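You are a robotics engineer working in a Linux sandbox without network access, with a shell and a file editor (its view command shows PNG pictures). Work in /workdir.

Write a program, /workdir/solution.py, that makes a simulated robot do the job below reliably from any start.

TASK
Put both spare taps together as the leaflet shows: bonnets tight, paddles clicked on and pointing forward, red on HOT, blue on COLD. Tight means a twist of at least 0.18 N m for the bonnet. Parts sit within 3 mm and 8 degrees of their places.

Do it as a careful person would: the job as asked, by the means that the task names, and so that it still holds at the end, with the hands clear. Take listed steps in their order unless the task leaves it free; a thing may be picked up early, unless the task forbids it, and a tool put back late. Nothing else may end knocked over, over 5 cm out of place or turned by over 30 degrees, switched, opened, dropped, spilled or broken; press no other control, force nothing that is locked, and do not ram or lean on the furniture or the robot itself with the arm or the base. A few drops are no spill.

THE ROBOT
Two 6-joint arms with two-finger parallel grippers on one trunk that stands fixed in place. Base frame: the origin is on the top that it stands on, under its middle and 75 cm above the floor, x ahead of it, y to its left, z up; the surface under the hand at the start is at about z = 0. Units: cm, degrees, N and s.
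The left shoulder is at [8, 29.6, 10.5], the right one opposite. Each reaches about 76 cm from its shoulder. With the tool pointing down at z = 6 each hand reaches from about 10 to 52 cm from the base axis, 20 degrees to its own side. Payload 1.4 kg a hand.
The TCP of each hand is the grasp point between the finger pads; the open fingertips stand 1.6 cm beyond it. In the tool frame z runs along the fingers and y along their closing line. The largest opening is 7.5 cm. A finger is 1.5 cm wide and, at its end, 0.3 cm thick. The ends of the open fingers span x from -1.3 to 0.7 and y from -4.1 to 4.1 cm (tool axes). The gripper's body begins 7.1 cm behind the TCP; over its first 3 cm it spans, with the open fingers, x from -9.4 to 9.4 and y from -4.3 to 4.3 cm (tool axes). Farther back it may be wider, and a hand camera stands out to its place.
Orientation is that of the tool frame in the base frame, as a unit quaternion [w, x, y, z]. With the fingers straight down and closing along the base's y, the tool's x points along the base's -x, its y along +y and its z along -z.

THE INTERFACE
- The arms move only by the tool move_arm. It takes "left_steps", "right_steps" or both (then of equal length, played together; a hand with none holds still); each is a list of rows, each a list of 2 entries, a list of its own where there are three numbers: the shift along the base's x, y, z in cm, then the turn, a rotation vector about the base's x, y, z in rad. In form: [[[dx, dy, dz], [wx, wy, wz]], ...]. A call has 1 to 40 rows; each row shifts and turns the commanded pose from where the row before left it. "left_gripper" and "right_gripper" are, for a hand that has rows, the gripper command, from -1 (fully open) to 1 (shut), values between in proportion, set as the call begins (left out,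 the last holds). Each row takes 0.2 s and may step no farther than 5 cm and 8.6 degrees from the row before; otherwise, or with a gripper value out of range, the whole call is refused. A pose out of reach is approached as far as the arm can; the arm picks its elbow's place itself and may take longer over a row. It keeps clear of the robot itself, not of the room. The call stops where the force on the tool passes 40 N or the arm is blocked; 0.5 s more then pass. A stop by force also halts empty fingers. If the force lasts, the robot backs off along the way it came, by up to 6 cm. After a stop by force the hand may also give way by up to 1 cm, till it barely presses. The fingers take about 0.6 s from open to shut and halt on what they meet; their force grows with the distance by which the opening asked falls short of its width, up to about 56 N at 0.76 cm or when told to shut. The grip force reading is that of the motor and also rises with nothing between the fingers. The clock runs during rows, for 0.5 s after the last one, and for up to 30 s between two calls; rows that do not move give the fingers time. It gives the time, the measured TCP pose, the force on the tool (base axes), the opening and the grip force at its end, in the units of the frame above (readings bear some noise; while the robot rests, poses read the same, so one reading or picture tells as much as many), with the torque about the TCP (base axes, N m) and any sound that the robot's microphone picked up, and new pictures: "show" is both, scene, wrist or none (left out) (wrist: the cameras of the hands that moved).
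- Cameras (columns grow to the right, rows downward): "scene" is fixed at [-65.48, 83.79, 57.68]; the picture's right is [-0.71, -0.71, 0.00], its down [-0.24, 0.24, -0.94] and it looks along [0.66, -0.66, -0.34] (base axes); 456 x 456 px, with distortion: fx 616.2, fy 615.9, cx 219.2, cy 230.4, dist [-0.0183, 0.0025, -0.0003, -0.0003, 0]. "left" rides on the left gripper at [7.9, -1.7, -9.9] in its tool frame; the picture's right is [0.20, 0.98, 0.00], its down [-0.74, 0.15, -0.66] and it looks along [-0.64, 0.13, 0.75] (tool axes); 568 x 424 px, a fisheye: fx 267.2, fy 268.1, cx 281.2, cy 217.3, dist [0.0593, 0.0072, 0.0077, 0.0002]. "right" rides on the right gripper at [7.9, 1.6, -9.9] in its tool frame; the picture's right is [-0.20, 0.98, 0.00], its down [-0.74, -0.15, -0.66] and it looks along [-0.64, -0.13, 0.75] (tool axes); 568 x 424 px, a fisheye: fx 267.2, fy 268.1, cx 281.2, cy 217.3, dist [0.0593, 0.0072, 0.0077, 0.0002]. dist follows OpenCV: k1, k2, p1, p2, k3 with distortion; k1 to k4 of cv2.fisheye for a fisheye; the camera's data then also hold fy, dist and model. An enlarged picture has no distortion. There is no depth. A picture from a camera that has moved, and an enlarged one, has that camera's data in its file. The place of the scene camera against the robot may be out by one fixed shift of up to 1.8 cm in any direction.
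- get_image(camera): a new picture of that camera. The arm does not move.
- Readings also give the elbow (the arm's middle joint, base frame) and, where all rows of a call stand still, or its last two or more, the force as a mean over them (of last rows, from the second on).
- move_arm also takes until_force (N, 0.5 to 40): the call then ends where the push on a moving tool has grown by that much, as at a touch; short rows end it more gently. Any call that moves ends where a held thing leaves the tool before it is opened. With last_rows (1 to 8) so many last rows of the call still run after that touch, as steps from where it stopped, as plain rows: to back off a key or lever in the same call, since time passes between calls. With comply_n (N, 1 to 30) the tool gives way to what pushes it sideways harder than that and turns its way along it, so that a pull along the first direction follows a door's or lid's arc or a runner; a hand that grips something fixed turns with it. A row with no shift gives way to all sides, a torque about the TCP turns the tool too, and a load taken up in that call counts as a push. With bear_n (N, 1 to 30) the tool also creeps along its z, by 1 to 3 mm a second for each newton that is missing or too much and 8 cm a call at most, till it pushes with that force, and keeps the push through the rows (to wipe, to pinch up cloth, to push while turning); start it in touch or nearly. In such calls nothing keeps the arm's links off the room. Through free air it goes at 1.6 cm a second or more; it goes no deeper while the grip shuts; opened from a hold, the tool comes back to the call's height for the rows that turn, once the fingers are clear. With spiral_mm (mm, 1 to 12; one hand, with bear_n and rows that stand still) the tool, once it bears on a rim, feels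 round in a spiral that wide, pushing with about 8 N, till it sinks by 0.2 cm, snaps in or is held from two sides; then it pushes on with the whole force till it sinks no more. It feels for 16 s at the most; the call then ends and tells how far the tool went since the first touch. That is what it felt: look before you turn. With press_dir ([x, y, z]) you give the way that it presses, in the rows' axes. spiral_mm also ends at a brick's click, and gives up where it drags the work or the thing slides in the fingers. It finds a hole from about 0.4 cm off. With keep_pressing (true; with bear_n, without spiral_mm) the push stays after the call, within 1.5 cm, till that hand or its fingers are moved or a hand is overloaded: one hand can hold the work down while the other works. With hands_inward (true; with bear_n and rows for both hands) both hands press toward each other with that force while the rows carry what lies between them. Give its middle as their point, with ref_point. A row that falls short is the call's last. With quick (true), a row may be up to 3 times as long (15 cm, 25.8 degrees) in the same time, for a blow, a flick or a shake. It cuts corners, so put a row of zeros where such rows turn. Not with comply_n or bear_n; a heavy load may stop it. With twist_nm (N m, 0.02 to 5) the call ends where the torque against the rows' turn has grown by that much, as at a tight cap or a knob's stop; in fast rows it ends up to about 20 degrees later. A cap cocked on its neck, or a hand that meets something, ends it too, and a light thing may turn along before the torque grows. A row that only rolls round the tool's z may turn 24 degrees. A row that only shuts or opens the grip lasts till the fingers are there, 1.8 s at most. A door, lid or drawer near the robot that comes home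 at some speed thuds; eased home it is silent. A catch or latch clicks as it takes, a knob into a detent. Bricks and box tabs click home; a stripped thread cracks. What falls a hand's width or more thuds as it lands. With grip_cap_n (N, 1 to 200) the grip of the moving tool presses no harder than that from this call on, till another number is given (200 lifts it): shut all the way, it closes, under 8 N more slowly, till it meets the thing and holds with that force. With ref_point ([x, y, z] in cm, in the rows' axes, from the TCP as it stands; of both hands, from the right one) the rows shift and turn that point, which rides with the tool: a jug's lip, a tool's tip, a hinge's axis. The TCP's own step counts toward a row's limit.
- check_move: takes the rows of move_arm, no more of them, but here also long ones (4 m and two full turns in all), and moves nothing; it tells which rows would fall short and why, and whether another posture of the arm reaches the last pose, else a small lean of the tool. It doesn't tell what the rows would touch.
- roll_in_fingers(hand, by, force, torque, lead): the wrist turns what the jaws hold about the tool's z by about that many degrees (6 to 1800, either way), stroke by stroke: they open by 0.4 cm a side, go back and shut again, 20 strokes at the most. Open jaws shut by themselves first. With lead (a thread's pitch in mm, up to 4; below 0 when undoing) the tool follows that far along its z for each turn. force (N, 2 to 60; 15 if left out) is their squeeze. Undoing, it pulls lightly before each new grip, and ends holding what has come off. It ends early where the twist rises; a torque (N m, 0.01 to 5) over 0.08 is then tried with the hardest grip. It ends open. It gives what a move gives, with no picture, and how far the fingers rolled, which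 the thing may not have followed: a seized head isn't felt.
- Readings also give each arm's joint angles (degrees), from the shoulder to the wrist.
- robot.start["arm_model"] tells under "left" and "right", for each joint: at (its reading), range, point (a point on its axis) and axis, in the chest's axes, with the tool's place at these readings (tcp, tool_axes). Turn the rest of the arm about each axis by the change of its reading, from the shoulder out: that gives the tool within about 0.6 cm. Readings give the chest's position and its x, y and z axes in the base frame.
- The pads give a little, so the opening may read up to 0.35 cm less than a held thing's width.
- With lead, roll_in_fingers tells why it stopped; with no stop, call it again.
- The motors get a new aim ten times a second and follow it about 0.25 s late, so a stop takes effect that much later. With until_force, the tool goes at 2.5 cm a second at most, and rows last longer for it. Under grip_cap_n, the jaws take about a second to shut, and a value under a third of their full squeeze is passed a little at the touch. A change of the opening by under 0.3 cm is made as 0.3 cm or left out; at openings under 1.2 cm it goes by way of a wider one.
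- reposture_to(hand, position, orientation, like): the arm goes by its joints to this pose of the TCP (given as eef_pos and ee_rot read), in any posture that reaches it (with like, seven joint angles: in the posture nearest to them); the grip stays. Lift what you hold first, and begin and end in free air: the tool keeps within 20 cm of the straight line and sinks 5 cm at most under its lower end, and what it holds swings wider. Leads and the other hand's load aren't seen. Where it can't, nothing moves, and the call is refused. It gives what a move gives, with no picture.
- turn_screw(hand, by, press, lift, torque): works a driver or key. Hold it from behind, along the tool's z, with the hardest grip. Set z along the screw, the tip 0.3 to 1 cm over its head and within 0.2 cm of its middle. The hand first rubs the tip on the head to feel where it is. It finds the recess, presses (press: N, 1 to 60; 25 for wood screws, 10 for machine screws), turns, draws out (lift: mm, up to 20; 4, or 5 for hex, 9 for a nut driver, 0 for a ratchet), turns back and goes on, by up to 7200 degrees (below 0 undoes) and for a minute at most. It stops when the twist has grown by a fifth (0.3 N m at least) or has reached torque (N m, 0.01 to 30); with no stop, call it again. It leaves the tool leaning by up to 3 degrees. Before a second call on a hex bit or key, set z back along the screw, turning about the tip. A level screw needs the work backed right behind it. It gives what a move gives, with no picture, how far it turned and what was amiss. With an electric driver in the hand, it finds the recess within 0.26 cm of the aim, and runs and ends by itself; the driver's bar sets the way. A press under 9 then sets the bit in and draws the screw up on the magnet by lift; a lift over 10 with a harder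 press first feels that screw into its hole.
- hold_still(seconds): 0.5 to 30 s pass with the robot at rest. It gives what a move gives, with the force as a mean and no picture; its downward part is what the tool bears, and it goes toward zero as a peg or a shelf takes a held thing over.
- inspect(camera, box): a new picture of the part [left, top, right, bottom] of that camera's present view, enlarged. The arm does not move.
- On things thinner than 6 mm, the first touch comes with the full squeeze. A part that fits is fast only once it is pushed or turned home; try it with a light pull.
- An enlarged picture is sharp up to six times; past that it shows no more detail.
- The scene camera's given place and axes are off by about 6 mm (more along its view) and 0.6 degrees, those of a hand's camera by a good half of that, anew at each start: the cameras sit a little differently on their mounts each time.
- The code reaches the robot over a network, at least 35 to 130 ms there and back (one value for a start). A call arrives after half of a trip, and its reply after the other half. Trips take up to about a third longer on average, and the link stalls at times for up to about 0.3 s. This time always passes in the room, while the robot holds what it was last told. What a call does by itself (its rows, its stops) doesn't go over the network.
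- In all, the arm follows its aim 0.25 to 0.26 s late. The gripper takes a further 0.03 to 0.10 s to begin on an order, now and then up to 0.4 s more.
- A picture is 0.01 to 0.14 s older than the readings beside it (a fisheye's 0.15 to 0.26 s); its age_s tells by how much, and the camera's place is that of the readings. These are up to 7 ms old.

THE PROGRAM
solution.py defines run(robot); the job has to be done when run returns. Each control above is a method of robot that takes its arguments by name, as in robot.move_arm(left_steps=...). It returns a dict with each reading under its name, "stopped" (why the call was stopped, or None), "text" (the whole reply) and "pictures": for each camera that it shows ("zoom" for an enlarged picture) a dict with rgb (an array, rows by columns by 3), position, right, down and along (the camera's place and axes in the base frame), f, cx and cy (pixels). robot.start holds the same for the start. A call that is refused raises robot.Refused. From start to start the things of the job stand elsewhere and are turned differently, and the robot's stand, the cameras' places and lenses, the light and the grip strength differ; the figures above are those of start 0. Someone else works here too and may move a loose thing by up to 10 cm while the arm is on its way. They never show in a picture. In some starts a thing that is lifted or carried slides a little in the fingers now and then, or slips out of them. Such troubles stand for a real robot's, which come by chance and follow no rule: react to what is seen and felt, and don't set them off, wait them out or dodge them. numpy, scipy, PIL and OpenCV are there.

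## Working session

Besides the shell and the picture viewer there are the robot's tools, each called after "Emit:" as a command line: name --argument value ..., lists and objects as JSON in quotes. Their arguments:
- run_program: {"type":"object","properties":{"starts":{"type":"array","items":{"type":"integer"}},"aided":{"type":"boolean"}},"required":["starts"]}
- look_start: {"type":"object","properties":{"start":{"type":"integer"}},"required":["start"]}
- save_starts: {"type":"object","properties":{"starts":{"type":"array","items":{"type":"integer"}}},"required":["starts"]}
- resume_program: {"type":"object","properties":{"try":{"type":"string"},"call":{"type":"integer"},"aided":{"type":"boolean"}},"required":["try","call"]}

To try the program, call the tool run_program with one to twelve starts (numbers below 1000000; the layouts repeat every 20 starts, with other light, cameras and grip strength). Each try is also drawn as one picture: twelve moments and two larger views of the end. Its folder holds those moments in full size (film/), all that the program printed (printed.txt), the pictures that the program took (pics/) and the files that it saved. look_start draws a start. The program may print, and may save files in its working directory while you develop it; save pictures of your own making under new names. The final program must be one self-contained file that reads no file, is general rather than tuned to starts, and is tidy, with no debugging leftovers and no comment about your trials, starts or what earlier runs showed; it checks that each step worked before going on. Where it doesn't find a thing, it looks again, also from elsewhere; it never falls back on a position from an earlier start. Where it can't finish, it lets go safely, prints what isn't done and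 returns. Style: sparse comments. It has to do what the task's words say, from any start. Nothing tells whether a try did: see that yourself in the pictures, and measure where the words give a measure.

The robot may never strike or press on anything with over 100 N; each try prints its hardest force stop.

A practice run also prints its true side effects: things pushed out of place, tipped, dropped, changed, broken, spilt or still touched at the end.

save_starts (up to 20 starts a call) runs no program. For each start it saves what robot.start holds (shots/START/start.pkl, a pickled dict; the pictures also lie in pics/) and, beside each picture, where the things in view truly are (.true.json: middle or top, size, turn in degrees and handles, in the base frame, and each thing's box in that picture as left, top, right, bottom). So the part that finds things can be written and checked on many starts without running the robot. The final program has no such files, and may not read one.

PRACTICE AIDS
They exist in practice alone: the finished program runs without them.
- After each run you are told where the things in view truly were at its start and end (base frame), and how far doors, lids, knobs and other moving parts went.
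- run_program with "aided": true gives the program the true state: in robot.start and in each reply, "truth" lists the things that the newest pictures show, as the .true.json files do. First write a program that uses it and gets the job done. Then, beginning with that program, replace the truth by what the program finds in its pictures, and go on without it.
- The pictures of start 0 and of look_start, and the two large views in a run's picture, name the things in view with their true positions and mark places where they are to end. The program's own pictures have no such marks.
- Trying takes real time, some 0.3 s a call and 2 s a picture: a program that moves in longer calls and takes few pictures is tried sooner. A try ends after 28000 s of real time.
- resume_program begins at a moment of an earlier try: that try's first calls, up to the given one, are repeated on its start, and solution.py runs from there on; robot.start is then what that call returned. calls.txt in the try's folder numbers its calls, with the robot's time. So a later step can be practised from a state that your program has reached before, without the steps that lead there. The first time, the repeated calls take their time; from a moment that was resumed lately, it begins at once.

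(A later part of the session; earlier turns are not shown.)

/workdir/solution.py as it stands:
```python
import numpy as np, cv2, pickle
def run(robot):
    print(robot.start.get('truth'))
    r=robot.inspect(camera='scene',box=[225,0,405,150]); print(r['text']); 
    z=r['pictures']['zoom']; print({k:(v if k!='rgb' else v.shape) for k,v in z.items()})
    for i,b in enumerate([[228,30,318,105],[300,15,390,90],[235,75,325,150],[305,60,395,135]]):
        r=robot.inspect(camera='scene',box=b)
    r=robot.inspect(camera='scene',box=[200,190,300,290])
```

Emit:
run_program --starts '[15]' --aided true

```text
start 15: the program ran to its end; ended at 1 s after 6 calls; force stops 0; side effects: none; picture: runs/003_start15/film.png
truly, at the start (base frame, cm): seal cup middle [19.1, -20.9, 1.5], turned 3.0 degrees; valve stem middle [24.6, 1.2, 2.7], turned 130.0 degrees; spring middle [30.2, 13.7, 0.7], turned 81.0 degrees; seal cup middle [25.9, -47.4, 1.5], turned -23.0 degrees; valve stem middle [20.4, -33.3, 2.7], turned 14.0 degrees; spring middle [24.9, -41.3, 1.2], turned 77.0 degrees; bonnet middle [28.1, -8.7, 1.8], turned -78.0 degrees; red paddle middle [31.5, -46.5, 1.3], turned -90.0 degrees; bonnet middle [29.7, -40.5, 1.8], turned 47.0 degrees; blue paddle middle [22.3, 13.0, 0.8], turned 168.0 degrees; red hot water paddle middle [45.4, 20.1, 20.0], turned to -0.0 degrees (shut 0.0, open 20.0); blue cold water paddle middle [45.0, 9.8, 20.0], turned to -0.0 degrees (shut 0.0, open 20.0); drip tray grille middle [48.2, 15.2, 2.8], turned -92.0 degrees; drip tray middle [48.2, 15.2, 1.9], turned -92.0 degrees; water dispenser middle [59.0, 14.7, 19.3], turned -92.0 degrees; tap holder middle [28.5, -23.0, 3.8], turned -90.0 degrees
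truly, at the end (base frame, cm): seal cup middle [19.1, -20.9, 1.5], turned 3.0 degrees; valve stem middle [24.6, 1.2, 2.7], turned 130.0 degrees; spring middle [30.2, 13.7, 0.7], turned 81.0 degrees; seal cup middle [25.9, -47.4, 1.5], turned -23.0 degrees; valve stem middle [20.4, -33.3, 2.7], turned 14.0 degrees; spring middle [24.9, -41.3, 1.2], turned 77.0 degrees; bonnet middle [28.1, -8.7, 1.8], turned -78.0 degrees; red paddle middle [31.5, -46.5, 1.3], turned -90.0 degrees; bonnet middle [29.7, -40.5, 1.8], turned 47.0 degrees; blue paddle middle [22.3, 13.0, 0.8], turned 168.0 degrees; red hot water paddle middle [45.4, 20.1, 20.0], turned to -0.0 degrees (shut 0.0, open 20.0); blue cold water paddle middle [45.0, 9.8, 20.0], turned to -0.0 degrees (shut 0.0, open 20.0); drip tray grille middle [48.2, 15.2, 2.8], turned -92.0 degrees; drip tray middle [48.2, 15.2, 1.9], turned -92.0 degrees; water dispenser middle [59.0, 14.7, 19.3], turned -92.0 degrees; tap holder middle [28.5, -23.0, 3.8], turned -90.0 degrees
truly, parts that move: red hot water paddle turns from 0 (shut) to 20 (open) degrees: -0 at the start, -0 to -0 on the way, -0 at the end; blue cold water paddle turns from 0 (shut) to 20 (open) degrees: -0 at the start, -0 to -0 on the way, -0 at the end
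 [19.1, -20.9, 1.5], 'size': [1.9, 1.9, 2.0], 'yaw': 3.0, 'tilt': 0, 'foot_top_z': [0.5, 2.5]}, {'name': 'valve stem', 'centre': [24.6, 1.2, 2.7], 'size': [1.7, 1.7, 4.4], 'yaw': 130.0, 'tilt': 0, 'foot_top_z': [0.5, 4.9]}, {'name': 'spring', 'centre': [30.2, 13.7, 0.7], 'size': [1.2, 1.2, 1.4], 'yaw': 81.0, 'tilt': 0, 'foot_top_z': [0.0, 1.4]}, {'name': 'seal cup', 'centre': [25.9, -47.4, 1.5], 'size': [1.9, 1.9, 2.0], 'yaw': -23.0, 'tilt': 0, 'foot_top_z': [0.5, 2.5]}, {'name': 'valve stem', 'centre': [20.4, -33.3, 2.7], 'size': [1.7, 1.7, 4.4], 'yaw': 14.0, 'tilt': 0, 'foot_top_z': [0.5, 4.9]}, {'name': 'spring', 'centre': [24.9, -41.3, 1.2], 'size': [1.2, 1.2, 1.4], 'yaw': 77.0, 'tilt': 0, 'foot_top_z': [0.5, 1.9]}, {'name': 'bonnet', 'centre': [28.1, -8.7, 1.8], 'size': [3.3, 3.3, 2.6], 'yaw': -78.0, 'tilt': 0, 'foot_top_z': [0.5, 3.1]}, {'name': 'red paddle', 'centre': [31.5, -46.5, 1.3], 'size': [3.4, 5.9, 1.6], 'yaw': -90.0, 'tilt': 0, 'foot_top_z': [0.5, 2.1]}, {'name': 'bonnet', 'centre': [29.7, -40.5, 1.8], 'size': [3.3, 3.3, 2.6], 'yaw': 47.0, 'tilt': 0, 'foot_top_z': [0.5, 3.1]}, {'name': 'blue paddle', 'centre': [22.3, 13.0, 0.8], 'size': [3.4, 5.9, 1.6], 'yaw': 168.0, 'tilt': 0, 'foot_top_z': [0.0, 1.6]}, {'name': 'red hot water paddle', 'centre': [45.4, 20.1, 20.0], 'handles': [[43.7, 20.1, 19.8]], 'moves': 'turns', 'axis': [-0.04, -1.0, 0.0], 'pivot': [48.4, 19.9, 20.8], 'now': -0.0, 'shut_open': [0.0, 20.0]}, {'name': 'blue cold water paddle', 'centre': [45.0, 9.8, 20.0], 'handles': [[43.3, 9.8, 19.8]], 'moves': 'turns', 'axis': [-0.04, -1.0, 0.0], 'pivot': [48.0, 9.7, 20.8], 'now': -0.0, 'shut_open': [0.0, 20.0]}, {'name': 'drip tray grille', 'centre': [48.2, 15.2, 2.8], 'size': [21.7, 6.4, 0.4], 'yaw': -92.0, 'tilt': 0, 'foot_top_z': [2.6, 2.9]}, {'name':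 'drip tray', 'centre': [48.2, 15.2, 1.9], 'size': [22.7, 7.4, 2.3], 'yaw': -92.0, 'tilt': 0, 'foot_top_z': [0.7, 3.0]}, {'name': 'water dispenser', 'centre': [59.0, 14.7, 19.3], 'size': [28.2, 29.1, 38.5], 'yaw': -92.0, 'tilt': 0, 'foot_top_z': [0.0, 38.5]}, {'name': 'tap holder', 'centre': [28.5, -23.0, 3.8], 'size': [20.0, 10.0, 6.6], 'yaw': -90.0, 'tilt': 0, 'foot_top_z': [0.5, 7.1]}]
2.52 times; it has an f, cx and cy of its own
{'position': array([-14.63,   4.65, 143.83]), 'right': array([-0.3635, -0.9316,  0.    ]), 'down': array([-0.8756,  0.3417, -0.3414]), 'along': array([ 0.318 , -0.1241, -0.9399]), 'f': 1540.9, 'cx': -14.8, 'cy': 605.3, 'age_s': 0.048, 'rgb': (456, 456, 3)}
```

```bash
cd /workdir; ls runs/003_start15 runs/003_start15/*; cat runs/003_start15/calls.txt; python3 -c "
import cv2,glob,numpy as np
f=sorted(glob.glob('runs/003_start15/pics/*zoom*.png'))
ims=[cv2.resize(cv2.imread(x),(640,640),interpolation=cv2.INTER_CUBIC) for x in f]
cv2.imwrite('v/a.png',np.vstack([np.hstack(ims[:3]),np.hstack(ims[3:])]))"
```

```text
runs/003_start15/calls.txt
runs/003_start15/film.png
runs/003_start15/printed.txt
runs/003_start15/solution.py

runs/003_start15:
calls.txt
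film
film.png
pics
printed.txt
solution.py

runs/003_start15/film:
00_0s.png
01_0s.png
02_0s.png
03_0s.png
04_0s.png
05_0s.png
06_1s.png
07_1s.png
08_1s.png
09_1s.png
10_1s.png
11_1s.png

runs/003_start15/pics:
000_left.json
000_left.png
000_right.json
000_right.png
000_scene.json
000_scene.png
001_zoom.json
001_zoom.png
002_zoom.json
002_zoom.png
003_zoom.json
003_zoom.png
004_zoom.json
004_zoom.png
005_zoom.json
005_zoom.png
006_zoom.json
006_zoom.png
1 0.1 s inspect
2 0.2 s inspect
3 0.4 s inspect
4 0.6 s inspect
5 0.7 s inspect
6 0.8 s inspect
```

View /workdir/v/a.png

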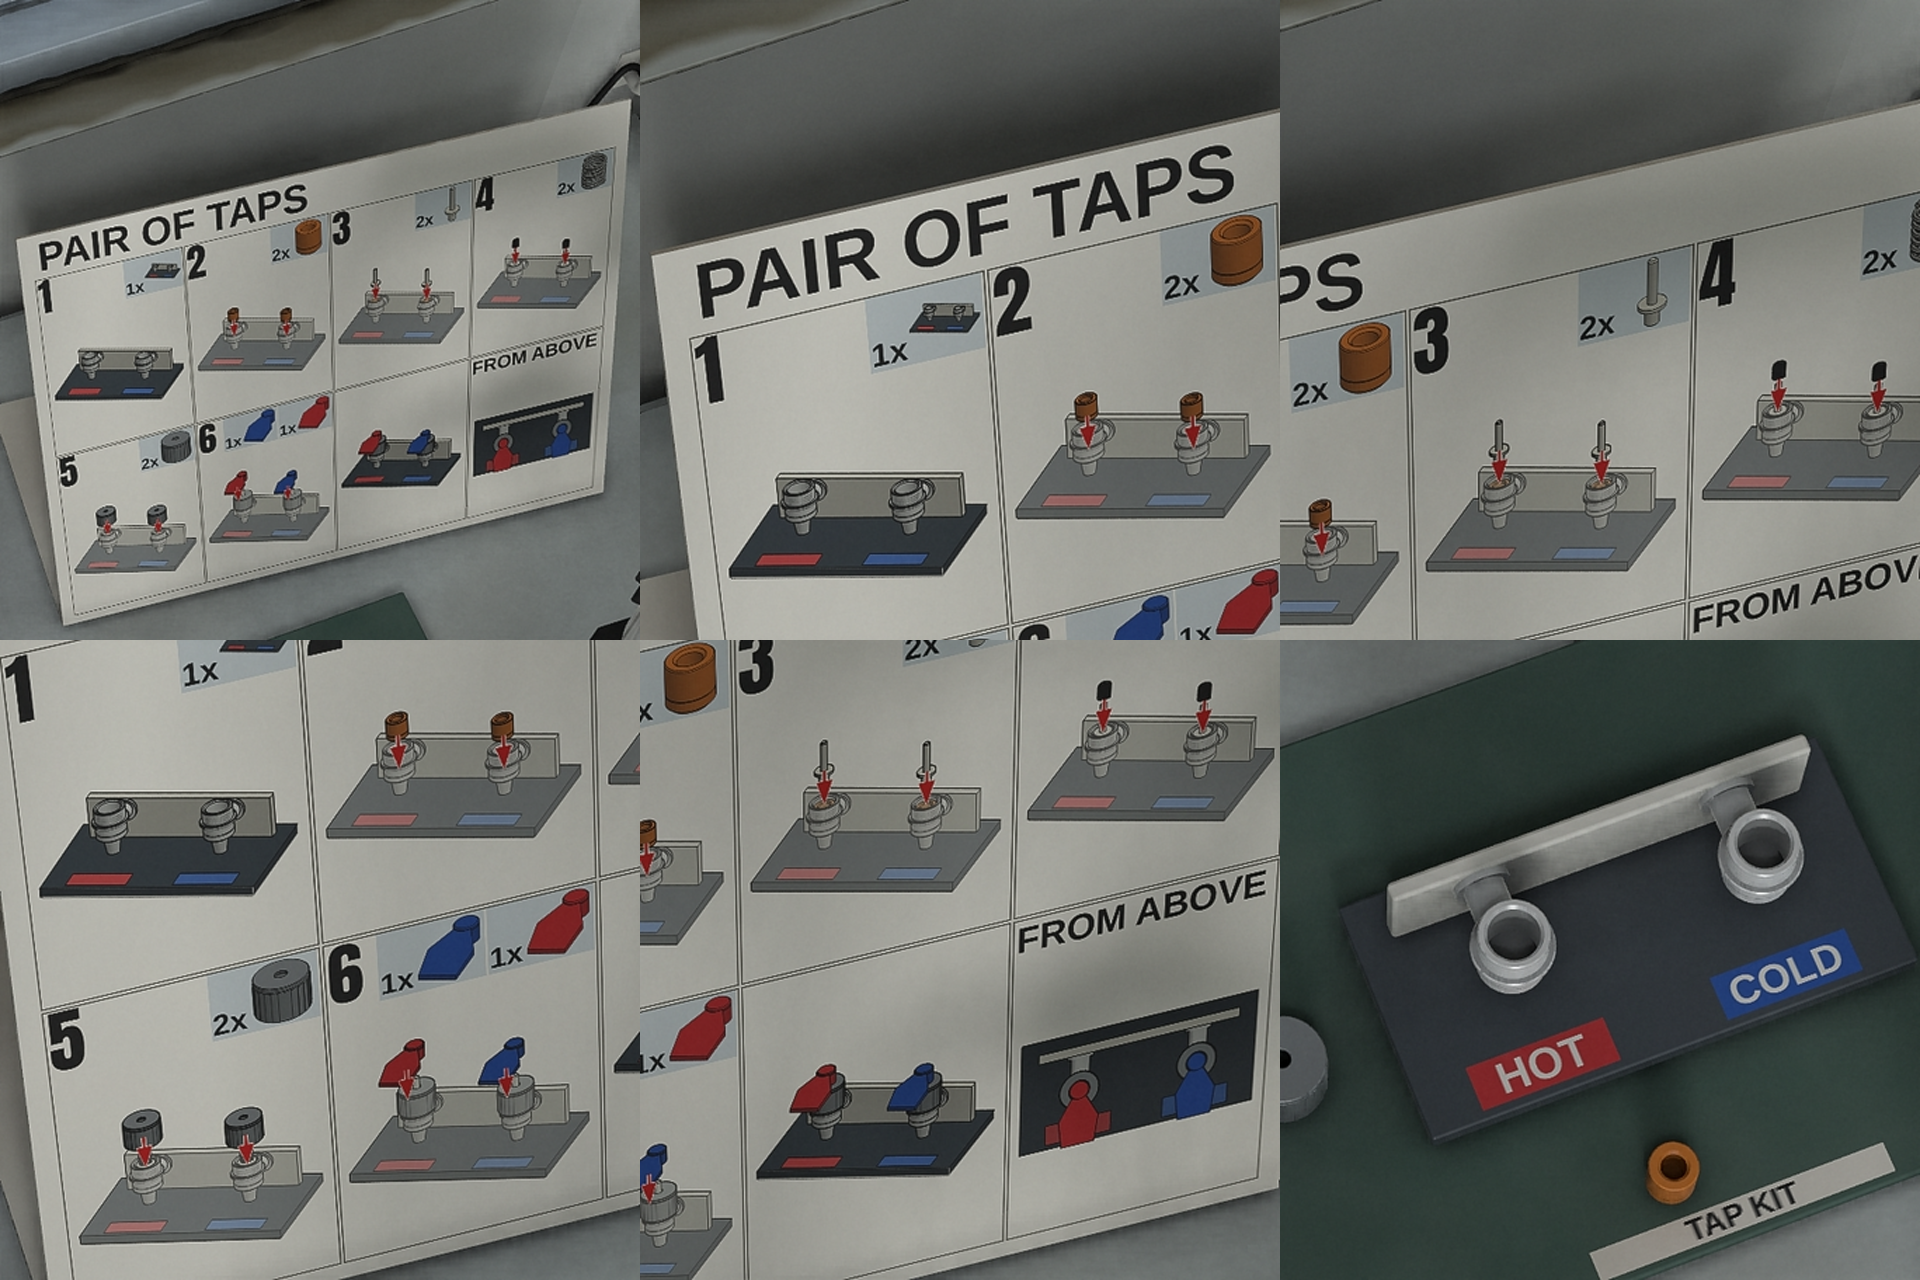

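```bash
cd /workdir; cat > base0.py <<'E'
import numpy as np, cv2, pickle, os, time
from scipy.spatial.transform import Rotation as Rot
np.set_printoptions(precision=3,suppress=True,linewidth=200)
def q2R(q): return Rot.from_quat([q[1],q[2],q[3],q[0]]).as_matrix()
DOWN=np.diag([-1.,1,-1])
def rz(d): return Rot.from_euler('z',d,degrees=True).as_matrix()
def ry(d): return Rot.from_euler('y',d,degrees=True).as_matrix()
def rx(d): return Rot.from_euler('x',d,degrees=True).as_matrix()
LOG=[]
class B:
    def __init__(s,robot):
        s.r=robot; s.last=robot.start; LOG.append(('start',{},robot.start))
    def call(s,name,**k):
        r=getattr(s.r,name)(**k)
        if 'left_eef_pos' in r: s.last=r
        LOG.append((name,k,r)); return r
    def pose(s,h): return np.array(s.last[h+'_eef_pos']),q2R(s.last[h+'_ee_rot'])
    def rel(s,h,d,w=(0,0,0),n=None,still=0,grip=None,**k):
        d=np.array(d,float);w=np.array(w,float)
        if n is None: n=int(max(1,np.ceil(np.linalg.norm(d)/3),np.ceil(np.linalg.norm(w)/0.12)))
        rows=[[list(d/n),list(w/n)]]*n+[[[0,0,0],[0,0,0]]]*still
        k[h+'_steps']=rows
        if grip is not None: k[h+'_gripper']=grip
        return s.call('move_arm',**k)
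    def go(s,h,p,R,**k):
        p0,R0=s.pose(h)
        return s.rel(h,np.array(p)-p0,Rot.from_matrix(R@R0.T).as_rotvec(),**k)
    def show(s,h,t=''):
        r=s.last;p,R=s.pose(h)
        print(t,r['time_s'],p,np.degrees(Rot.from_matrix(R@DOWN.T).as_rotvec()),r[h+'_contact_force'],r[h+'_joint angles'],r[h+'_opening'],r['stopped'])
    def zoom(s,h,P,half,pic=None):
        p,R=s.pose(h)
        c=s.r.start['pictures'][h]
        p0,R0=np.array(s.r.start[h+'_eef_pos']),q2R(s.r.start[h+'_ee_rot'])
        C=np.array([c['right'],c['down'],c['along']]).T
        C=R@R0.T@C; o=p+R@R0.T@(c['position']-p0)
        v=C.T@(np.array(P)-o); rr=np.hypot(v[0],v[1]); th=np.arctan2(rr,v[2]); k=c['dist']
        td=th*(1+k[0]*th**2+k[1]*th**4+k[2]*th**6+k[3]*th**8)
        u=c['cx']+c['f']*td*v[0]/rr; w=c['cy']+c['fy']*td*v[1]/rr
        return s.call('inspect',camera=h,box=[int(u-half),int(w-half),int(u+half),int(w+half)])
def dump(n='log.pkl'): pickle.dump(LOG,open(n,'wb'))
E
cat base0.py > solution.py; cat >> solution.py <<'E'
def run(robot):
    print(os.getcwd())
    b=B(robot); h='left'
    t=time.time()
    r=b.go(h,[24,15,22],DOWN,show='wrist'); b.show(h); print(r['text'],time.time()-t)
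    b.call('hold_still',seconds=1); b.show(h)
    b.rel(h,[0,0,0]); b.show(h,'zero')
    b.rel(h,[0,0,0]); b.show(h,'zero')
    for i in range(8): b.rel(h,[0.1,0,0]); b.show(h,'x+.1')
    for i in range(8): b.rel(h,[-0.1,0,0]); b.show(h,'x-.1')
    for i in range(8): b.rel(h,[0,0.1,0]); b.show(h,'y+.1')
    for i in range(8): b.rel(h,[0,-0.1,0]); b.show(h,'y-.1')
    for i in range(8): b.rel(h,[0,0,0.1]); b.show(h,'z+.1')
    for i in range(8): b.rel(h,[0,0,-0.1]); b.show(h,'z-.1')
    b.go(h,[30,7,11],DOWN,show='wrist'); b.show(h)
    t=time.time()
    r=b.zoom(h,[29,7,6.5],50);print(r['text'],time.time()-t)
    z=r['pictures']['zoom']; print({k:(v if k!='rgb' else v.shape) for k,v in z.items()})
    r=b.call('inspect',camera=h,box=[0,0,284,212]);print(r['text'])
    z=r['pictures']['zoom']; print({k:(v if k!='rgb' else v.shape) for k,v in z.items()})
    b.go(h,[33,17,11],DOWN); b.go(h,[33,17,6],DOWN,show='wrist'); b.show(h)
    r=b.zoom(h,[33.1,17.1,2],50)
    b.go(h,[32,28.6,6],DOWN,show='wrist'); b.show(h)
    r=b.zoom(h,[32.2,28.6,1.3],70)
    b.go(h,[26.6,31.7,6],DOWN,show='wrist'); b.show(h)
    r=b.zoom(h,[26.6,31.7,.6],40)
    b.go(h,[26.6,31.7,9],DOWN); b.go(h,[17.2,34,9],DOWN,show='wrist'); b.show(h)
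    r=b.zoom(h,[17.2,34,2.2],50)
    b.go(h,[17.8,3.2,9],rz(-60)@DOWN);b.go(h,[17.8,3.2,6],rz(-60)@DOWN,show='wrist'); b.show(h)
    r=b.zoom(h,[17.8,3.2,1.2],40)
    r=b.zoom(h,[18.1,-0.6,1.5],40)
    dump()
E
```

```text
(no output)
```

Emit:
run_program --starts '[0]' --aided true

```text
start 0: the program crashed; ended at 51 s after 68 calls; force stops 0; side effects: none; picture: runs/004_start0/film.png
truly, at the start (base frame, cm): seal cup middle [18.1, -0.6, 1.5], turned 68.0 degrees; valve stem middle [17.2, 34.0, 2.2], turned -167.0 degrees; spring middle [26.6, 31.7, 0.6], turned -180.0 degrees; seal cup middle [24.5, -17.3, 1.5], turned 142.0 degrees; valve stem middle [16.6, -15.8, 2.7], turned -138.0 degrees; spring middle [17.8, 3.2, 1.2], turned 103.0 degrees; bonnet middle [33.1, 17.1, 1.8], turned 162.0 degrees; red paddle middle [30.0, -22.1, 1.3], turned -12.0 degrees; bonnet middle [30.0, -13.0, 1.8], turned -90.0 degrees; blue paddle middle [32.2, 28.6, 1.3], turned 77.0 degrees; leaflet middle [53.0, -31.2, 13.3], turned -90.0 degrees; blue cold water paddle middle [45.0, 34.8, 20.0], turned to -0.0 degrees (shut 0.0, open 20.0); tap holder middle [28.5, 2.0, 3.8], turned -90.0 degrees; tap kit board middle [28.5, 2.0, 0.7], turned -90.0 degrees; drip tray grille middle [48.2, 40.2, 2.8], turned -92.0 degrees; red hot water paddle middle [45.4, 45.1, 20.0], turned to -0.0 degrees (shut 0.0, open 20.0)
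truly, at the end (base frame, cm): seal cup middle [18.1, -0.6, 1.5], turned 68.0 degrees; valve stem middle [17.2, 34.0, 2.2], turned -167.0 degrees; spring middle [26.6, 31.7, 0.6], turned -180.0 degrees; seal cup middle [24.5, -17.3, 1.5], turned 142.0 degrees; valve stem middle [16.6, -15.8, 2.7], turned -138.0 degrees; spring middle [17.8, 3.2, 1.2], turned 103.0 degrees; red paddle middle [30.0, -22.1, 1.3], turned -12.0 degrees; bonnet middle [30.0, -13.0, 1.8], turned -90.0 degrees; blue paddle middle [32.2, 28.6, 1.3], turned 77.0 degrees; leaflet middle [53.0, -31.2, 13.3], turned -90.0 degrees; blue cold water paddle middle [45.0, 34.8, 20.0], turned to -0.0 degrees (shut 0.0, open 20.0); red hot water paddle middle [45.4, 45.1, 20.0], turned to -0.0 degrees (shut 0.0, open 20.0); drip tray grille middle [48.2, 40.2, 2.8], turned -92.0 degrees; drip tray middle [48.2, 40.2, 1.9], turned -92.0 degrees; tap holder middle [28.5, 2.0, 3.8], turned -90.0 degrees; tap kit board middle [28.5, 2.0, 0.7], turned -90.0 degrees
truly, parts that move: blue cold water paddle turns from 0 (shut) to 20 (open) degrees: -0 at the start, -0 to -0 on the way, -0 at the end; red hot water paddle turns from 0 (shut) to 20 (open) degrees: -0 at the start, -0 to -0 on the way, -0 at the end
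19.02 17.58] [-0.344 -0.458 -0.115] [1.7, 0.1, 0.7] [23.6, 0.5, 0.0, 92.4, 86.5, 89.8, 23.5] 7.51 None
z-.1 39.9 [26.47 19.07 17.5 ] [-0.344 -0.458 -0.115] [1.1, -0.5, 1.1] [23.6, 0.3, 0.0, 92.8, 86.3, 89.8, 23.5] 7.51 None
z-.1 40.6 [26.5  19.04 17.41] [-0.344 -0.458 -0.115] [0.3, -1.0, 1.2] [23.7, 0.3, 0.0, 93.0, 86.1, 89.8, 23.5] 7.51 None
 42.2 [29.87  6.99 11.06] [-0.115 -0.115 -0.344] [-0.9, 2.1, 0.0] [39.2, 20.4, 0.0, 83.8, 75.7, 89.9, 38.8] 7.51 None
5.26 times; it has an f, cx and cy of its own 1.2871708869934082
{'position': array([21.98,  5.34, 20.95]), 'right': array([-0.196,  0.981, -0.002]), 'down': array([0.739, 0.149, 0.658]), 'along': array([ 0.645,  0.127, -0.753]), 'f': 1406.2, 'cx': 262.1, 'cy': 669.4, 'age_s': 0.237, 'rgb': (568, 568, 3)}
0.99 times; it has an f, cx and cy of its own
{'position': array([21.97,  5.33, 20.95]), 'right': array([-0.196,  0.981, -0.003]), 'down': array([0.739, 0.149, 0.657]), 'along': array([ 0.645,  0.127, -0.753]), 'f': 263.3, 'cx': 564.4, 'cy': 564.4, 'age_s': 0.23, 'rgb': (568, 568, 3)}
 44.6 [33.09 17.    6.12] [-0.115 -0.458  0.344] [-1.4, 0.3, 0.6] [22.4, 16.0, 0.0, 100.8, 62.7, 90.1, 22.7] 7.51 None
 46.1 [32.   28.64  5.89] [ 0.115  0.344 -0.115] [1.4, 0.0, 0.2] [2.7, 9.2, 0.0, 109.8, 61.3, 90.1, 2.5] 7.51 None
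 47.3 [26.67 31.6   6.08] [0.229 0.229 0.115] [0.5, -0.3, -0.1] [-3.6, -2.4, 0.0, 121.8, 60.8, 90.2, -3.5] 7.51 None
 49.5 [17.19 34.08  9.12] [-0.115 -0.344  0.115] [1.5, -0.2, 0.9] [-14.9, -25.1, 0.0, 131.6, 73.2, 89.8, -14.8] 7.51 None
 51.1 [17.24 32.41  9.17] [-0.229 -0.344 -3.551] [0.4, 0.0, 1.4] [-8.1, -25.9, 0.0, 132.0, 73.6, 89.7, -11.6] 7.51 None
Traceback (most recent call last):
  File "solution.py", line 71, in run
    r=b.zoom(h,[17.8,3.2,1.2],40)
  File "solution.py", line 40, in zoom
    return s.call('inspect',camera=h,box=[int(u-half),int(w-half),int(u+half),int(w+half)])
           ~~~~~~^^^^^^^^^^^^^^^^^^^^^^^^^^^^^^^^^^^^^^^^^^^^^^^^^^^^^^^^^^^^^^^^^^^^^^^^^^
  File "solution.py", line 14, in call
    r=getattr(s.r,name)(**k)
Refused: -57 is not a number from 0 to 568
```

```bash
cd /workdir; cat runs/004_start0/printed.txt | head -90; tail -8 runs/004_start0/calls.txt; ls runs/004_start0/pics
cat > mt.py <<'E'
import cv2,glob,numpy as np,sys
def mont(fs,out,n=3,w=600,h=None):
    h=h or w
    ims=[]
    for x in fs:
        im=cv2.imread(x) if isinstance(x,str) else x
        s=min(w/im.shape[1],h/im.shape[0]); im=cv2.resize(im,None,fx=s,fy=s,interpolation=cv2.INTER_AREA if s<1 else cv2.INTER_CUBIC)[:h,:w]
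        o=np.zeros((h,w,3),np.uint8); o[:im.shape[0],:im.shape[1]]=im
        if isinstance(x,str): cv2.putText(o,x.split('/')[-1][:-4],(3,14),0,0.5,(0,255,255),1)
        ims.append(o)
    while len(ims)%n: ims.append(ims[0]*0)
    cv2.imwrite(out,np.vstack([np.hstack(ims[i:i+n]) for i in range(0,len(ims),n)]))
if __name__=='__main__':
    mont(sys.argv[3:],'v/a.png',int(sys.argv[1]),int(sys.argv[2]))
E
python3 mt.py 4 480 $(ls runs/004_start0/pics/*.png | tail -n +4)
```

```text
/workdir/runs/004_start0
 1.2 [26.57 18.91 17.84] [-0.458  0.115 -0.458] [0.5, -0.6, -0.2] [23.8, 1.2, 0.0, 91.2, 87.5, 89.6, 23.3] 7.51 None
time_s: 1.2
left_eef_pos: [26.57, 18.91, 17.84]
left_ee_rot: [-0.001, 0.004, 1.0, -0.004]
left_contact_force: [0.5, -0.6, -0.2]
left_wrist_torque: [0.01, -0.03, -0.01]
left_opening: 7.51
left_finger_force: 0.1
left_joint angles: [23.8, 1.2, 0.0, 91.2, 87.5, 89.6, 23.3]
left_elbow: [8.29, 29.01, 36.9]
left hand out of reach, approached as far as the arm can: row 3 (row 3: joint 4 at its end (1 is at the shoulder); short by 0.6 cm and 0.0 degrees)
right_eef_pos: [39.75, -29.74, 13.12]
right_ee_rot: [0.0, 0.002, 1.0, 0.003]
right_contact_force: [-0.2, -0.1, 0.8]
right_wrist_torque: [0.02, 0.01, 0.01]
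right_opening: 7.51
right_finger_force: 0.1
right_joint angles: [0.2, 24.8, 0.0, 72.9, 82.3, 89.7, 0.4]
right_elbow: [19.12, -29.91, 34.49]
left joints allow a turn about the tool's z of: [120.0, -60.0]
chest position: [-0.01, 0.0, 10.49]
chest axes: [[1.0, 0.0, 0.0], [0.0, 1.0, 0.0], [0.0, 0.0, 1.0]] 3.239043951034546
 2.8 [26.58 18.9  17.85] [-0.458  0.    -0.458] [0.8, 0.5, -0.9] [23.8, 1.2, 0.0, 91.2, 87.5, 89.6, 23.3] 7.51 None
zero 3.5 [26.58 18.9  17.85] [-0.458  0.    -0.458] [0.1, 0.7, 0.1] [23.8, 1.2, 0.0, 91.2, 87.5, 89.6, 23.3] 7.51 None
zero 4.3 [26.58 18.9  17.85] [-0.458  0.    -0.458] [0.6, 0.2, -0.1] [23.8, 1.2, 0.0, 91.2, 87.5, 89.6, 23.3] 7.51 None
x+.1 5.0 [26.67 18.91 17.93] [-0.458 -0.229 -0.458] [-0.9, 0.4, -1.2] [23.6, 1.3, 0.0, 90.9, 87.5, 89.6, 23.2] 7.51 None
x+.1 5.8 [26.77 18.93 17.9 ] [-0.458 -0.229 -0.344] [-0.8, -0.5, -1.3] [23.6, 1.4, 0.0, 90.7, 87.5, 89.6, 23.2] 7.51 None
x+.1 6.5 [26.87 18.9  17.99] [-0.458 -0.229 -0.344] [-1.0, -0.1, -0.5] [23.5, 1.7, 0.0, 90.4, 87.6, 89.6, 23.2] 7.51 None
x+.1 7.3 [26.98 18.92 17.97] [-0.458 -0.229 -0.229] [-1.6, -0.4, 0.4] [23.4, 1.8, 0.0, 90.2, 87.6, 89.6, 23.2] 7.51 None
x+.1 8.1 [27.08 18.9  17.96] [-0.458 -0.115 -0.115] [-0.9, 0.8, -0.8] [23.3, 2.1, 0.0, 90.0, 87.6, 89.6, 23.2] 7.51 None
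x+.1 8.8 [27.19 18.95 17.96] [-0.458 -0.115  0.   ] [-0.4, 0.5, -1.3] [23.1, 2.3, 0.0, 89.8, 87.6, 89.6, 23.1] 7.51 None
x+.1 9.5 [27.31 18.9  17.94] [-0.458 -0.229  0.   ] [-1.6, -0.2, -0.9] [23.1, 2.5, 0.0, 89.6, 87.6, 89.6, 23.1] 7.51 None
x+.1 10.3 [27.39 18.87 17.94] [-0.458 -0.229  0.   ] [-0.8, -0.4, -0.9] [23.1, 2.7, 0.0, 89.4, 87.6, 89.6, 23.1] 7.51 None
x-.1 11.1 [27.4  18.87 17.94] [-0.458 -0.229  0.   ] [-0.9, 0.7, -0.8] [23.1, 2.7, 0.0, 89.4, 87.6, 89.6, 23.1] 7.51 None
x-.1 11.8 [27.34 18.88 17.92] [-0.458 -0.115  0.   ] [1.0, 0.0, 0.6] [23.1, 2.6, 0.0, 89.5, 87.6, 89.6, 23.1] 7.51 None
x-.1 12.6 [27.22 18.92 17.92] [-0.344 -0.115  0.   ] [1.1, -0.8, 0.7] [23.2, 2.4, 0.0, 89.8, 87.6, 89.6, 23.1] 7.51 None
x-.1 13.3 [27.1  18.88 17.98] [-0.458 -0.115 -0.229] [1.8, -0.7, -0.2] [23.3, 2.2, 0.0, 89.8, 87.7, 89.6, 23.1] 7.51 None
x-.1 14.1 [27.05 18.94 17.96] [-0.458 -0.115 -0.229] [0.4, -0.3, 0.6] [23.3, 2.1, 0.0, 90.0, 87.7, 89.6, 23.1] 7.51 None
x-.1 14.8 [26.9  18.94 17.94] [-0.458  0.    -0.344] [0.8, 0.0, 1.3] [23.4, 1.8, 0.0, 90.3, 87.7, 89.6, 23.1] 7.51 None
x-.1 15.6 [26.74 18.98 17.92] [-0.458  0.    -0.344] [1.2, -1.1, 0.6] [23.5, 1.5, 0.0, 90.7, 87.7, 89.6, 23.2] 7.51 None
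x-.1 16.3 [26.73 18.98 17.92] [-0.458  0.    -0.344] [0.6, -0.4, 0.6] [23.5, 1.5, 0.0, 90.7, 87.7, 89.6, 23.2] 7.51 None
y+.1 17.1 [26.68 19.03 18.  ] [-0.458 -0.115 -0.344] [1.2, -0.2, 1.3] [23.4, 1.3, 0.0, 90.8, 87.7, 89.6, 23.1] 7.51 None
y+.1 17.8 [26.63 19.16 17.96] [-0.458  0.    -0.115] [1.2, -0.8, 0.8] [23.2, 1.1, 0.0, 91.0, 87.7, 89.6, 23.1] 7.51 None
y+.1 18.6 [26.65 19.2  17.96] [-0.458  0.     0.   ] [0.9, -0.6, 1.3] [23.1, 1.2, 0.0, 91.0, 87.7, 89.6, 23.1] 7.51 None
y+.1 19.4 [26.58 19.3  17.93] [-0.458  0.115  0.   ] [0.9, 0.1, 0.9] [23.0, 1.0, 0.0, 91.2, 87.7, 89.6, 23.0] 7.51 None
y+.1 20.1 [26.59 19.35 17.92] [-0.458  0.115  0.   ] [0.5, 0.1, -0.9] [22.8, 1.0, 0.0, 91.2, 87.8, 89.6, 22.9] 7.51 None
y+.1 20.8 [26.65 19.49 17.96] [-0.458  0.    -0.115] [0.1, 0.2, 1.2] [22.5, 0.9, 0.0, 91.3, 87.7, 89.6, 22.4] 7.51 None
y+.1 21.6 [26.65 19.57 17.93] [-0.458  0.    -0.115] [0.1, 0.1, 0.0] [22.4, 0.9, 0.0, 91.3, 87.7, 89.6, 22.3] 7.51 None
y+.1 22.3 [26.67 19.7  18.01] [-0.458 -0.115  0.   ] [1.1, -0.2, 0.8] [22.1, 0.7, 0.0, 91.3, 87.8, 89.6, 22.1] 7.51 None
y-.1 23.1 [26.64 19.63 18.  ] [-0.458  0.    -0.229] [-0.8, 0.4, -0.3] [22.3, 0.7, 0.0, 91.3, 87.8, 89.6, 22.1] 7.51 None
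y-.1 23.9 [26.63 19.6  18.  ] [-0.344  0.    -0.344] [0.0, 0.2, -0.4] [22.4, 0.7, 0.0, 91.3, 87.8, 89.6, 22.1] 7.51 None
y-.1 24.6 [26.62 19.56 18.01] [-0.458 -0.115 -0.344] [-0.1, 0.0, -0.3] [22.5, 0.7, 0.0, 91.3, 87.8, 89.6, 22.2] 7.51 None
y-.1 25.3 [26.56 19.41 18.01] [-0.458 -0.115 -0.458] [-0.2, 0.5, -1.7] [22.8, 0.8, 0.0, 91.2, 87.8, 89.6, 22.3] 7.51 None
y-.1 26.1 [26.62 19.35 18.02] [-0.458 -0.115 -0.458] [-1.3, 0.6, -1.4] [22.9, 0.9, 0.0, 91.1, 87.8, 89.6, 22.4] 7.51 None
y-.1 26.9 [26.59 19.21 18.02] [-0.458 -0.115 -0.458] [0.3, -0.4, 0.0] [23.2, 0.9, 0.0, 91.1, 87.8, 89.6, 22.6] 7.51 None
y-.1 27.7 [26.57 19.09 18.  ] [-0.458 -0.115 -0.458] [-1.0, 0.5, 0.0] [23.5, 1.0, 0.0, 91.0, 87.8, 89.6, 23.0] 7.51 None
y-.1 28.5 [26.63 19.02 18.  ] [-0.458 -0.115 -0.458] [-1.0, 0.3, -1.6] [23.5, 1.2, 0.0, 90.8, 87.8, 89.6, 23.1] 7.51 None
z+.1 29.2 [26.63 19.01 18.01] [-0.458 -0.115 -0.458] [-0.7, -0.3, -1.8] [23.5, 1.2, 0.0, 90.8, 87.8, 89.6, 23.1] 7.51 None
z+.1 30.0 [26.62 18.99 18.  ] [-0.229 -0.229 -0.229] [0.5, 0.2, 1.1] [23.7, 1.1, 0.0, 90.9, 87.7, 89.9, 23.5] 7.51 None
z+.1 30.7 [26.59 18.96 18.03] [-0.229 -0.229 -0.229] [0.2, 0.5, -1.1] [23.8, 1.1, 0.0, 90.8, 87.8, 89.9, 23.5] 7.51 None
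z+.1 31.5 [26.59 18.96 18.04] [-0.229 -0.344 -0.229] [0.3, 1.4, -0.9] [23.8, 1.1, 0.0, 90.8, 87.8, 89.9, 23.5] 7.51 None
z+.1 32.2 [26.59 18.96 18.04] [-0.229 -0.344 -0.229] [0.4, 0.3, -0.5] [23.8, 1.1, 0.0, 90.8, 87.8, 89.9, 23.5] 7.51 None
z+.1 33.0 [26.62 18.93 18.08] [-0.229 -0.344 -0.229] [-0.4, -0.5, -0.7] [23.8, 1.1, 0.0, 90.6, 87.8, 89.9, 23.6] 7.51 None
z+.1 33.8 [26.59 19.   18.16] [-0.573 -0.688 -0.115] [0.4, 0.5, 0.6] [23.6, 0.7, 0.0, 90.9, 87.6, 89.8, 23.5] 7.51 None
z+.1 34.6 [26.59 19.01 18.16] [-0.458 -0.573 -0.115] [0.4, 0.7, 0.2] [23.6, 0.7, 0.0, 90.8, 87.7, 89.8, 23.5] 7.51 None
z-.1 35.3 [26.58 19.04 18.1 ] [-0.458 -0.573 -0.115] [0.5, -0.3, 0.0] [23.6, 0.7, 0.0, 91.1, 87.6, 89.8, 23.5] 7.51 None
z-.1 36.1 [26.54 19.06 18.01] [-0.344 -0.458 -0.115] [0.7, -0.4, 0.8] [23.6, 0.6, 0.0, 91.3, 87.4, 89.8, 23.5] 7.51 None
z-.1 36.8 [26.47 19.06 17.9 ] [-0.344 -0.458 -0.115] [-0.7, -0.3, -0.6] [23.6, 0.5, 0.0, 91.7, 87.3, 89.8, 23.5] 7.51 None
z-.1 37.6 [26.5  19.06 17.81] [-0.344 -0.458 -0.229] [1.4, -0.2, 0.7] [23.7, 0.5, 0.0, 91.9, 87.0, 89.8, 23.5] 7.51 None
z-.1 38.4 [26.48 19.02 17.73] [-0.344 -0.458 -0.229] [1.3, -1.0, 0.2] [23.7, 0.5, 0.0, 92.1, 86.8, 89.8, 23.5] 7.51 None
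z-.1 39.1 [26.52 19.02 17.58] [-0.344 -0.458 -0.115] [1.7, 0.1, 0.7] [23.6, 0.5, 0.0, 92.4, 86.5, 89.8, 23.5] 7.51 None
z-.1 39.9 [26.47 19.07 17.5 ] [-0.344 -0.458 -0.115] [1.1, -0.5, 1.1] [23.6, 0.3, 0.0, 92.8, 86.3, 89.8, 23.5] 7.51 None
z-.1 40.6 [26.5  19.04 17.41] [-0.344 -0.458 -0.115] [0.3, -1.0, 1.2] [23.7, 0.3, 0.0, 93.0, 86.1, 89.8, 23.5] 7.51 None
 42.2 [29.87  6.99 11.06] [-0.115 -0.115 -0.344] [-0.9, 2.1, 0.0] [39.2, 20.4, 0.0, 83.8, 75.7, 89.9, 38.8] 7.51 None
5.26 times; it has an f, cx and cy of its own 1.2871708869934082
{'position': array([21.98,  5.34, 20.95]), 'right': array([-0.196,  0.981, -0.002]), 'down': array([0.739, 0.149, 0.658]), 'along': array([ 0.645,  0.127, -0.753]), 'f': 1406.2, 'cx': 262.1, 'cy': 669.4, 'age_s': 0.237, 'rgb': (568, 568, 3)}
0.99 times; it has an f, cx and cy of its own
{'position': array([21.97,  5.33, 20.95]), 'right': array([-0.196,  0.981, -0.003]), 'down': array([0.739, 0.149, 0.657]), 'along': array([ 0.645,  0.127, -0.753]), 'f': 263.3, 'cx': 564.4, 'cy': 564.4, 'age_s': 0.23, 'rgb': (568, 568, 3)}
 44.6 [33.09 17.    6.12] [-0.115 -0.458  0.344] [-1.4, 0.3, 0.6] [22.4, 16.0, 0.0, 100.8, 62.7, 90.1, 22.7] 7.51 None
 46.1 [32.   28.64  5.89] [ 0.115  0.344 -0.115] [1.4, 0.0, 0.2] [2.7, 9.2, 0.0, 109.8, 61.3, 90.1, 2.5] 7.51 None
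 47.3 [26.67 31.6   6.08] [0.229 0.229 0.115] [0.5, -0.3, -0.1] [-3.6, -2.4, 0.0, 121.8, 60.8, 90.2, -3.5] 7.51 None
 49.5 [17.19 34.08  9.12] [-0.115 -0.344  0.115] [1.5, -0.2, 0.9] [-14.9, -25.1, 0.0, 131.6, 73.2, 89.8, -14.8] 7.51 None
 51.1 [17.24 32.41  9.17] [-0.229 -0.344 -3.551] [0.4, 0.0, 1.4] [-8.1, -25.9, 0.0, 132.0, 73.6, 89.7, -11.6] 7.51 None
Traceback (most recent call last):
  File "solution.py", line 71, in run
60 46.1 s inspect
61 47.3 s move_arm
62 47.4 s inspect
63 48.2 s move_arm
64 49.5 s move_arm
65 49.6 s inspect
66 50.4 s move_arm
67 51.1 s move_arm
000_left.json
000_left.png
000_right.json
000_right.png
000_scene.json
000_scene.png
001_left.json
001_left.png
060_left.json
060_left.png
062_zoom.json
062_zoom.png
063_zoom.json
063_zoom.png
065_left.json
065_left.png
066_zoom.json
066_zoom.png
067_left.json
067_left.png
068_zoom.json
068_zoom.png
069_left.json
069_left.png
071_zoom.json
071_zoom.png
073_left.json
073_left.png
074_zoom.json
074_zoom.png
076_left.json
076_left.png
```

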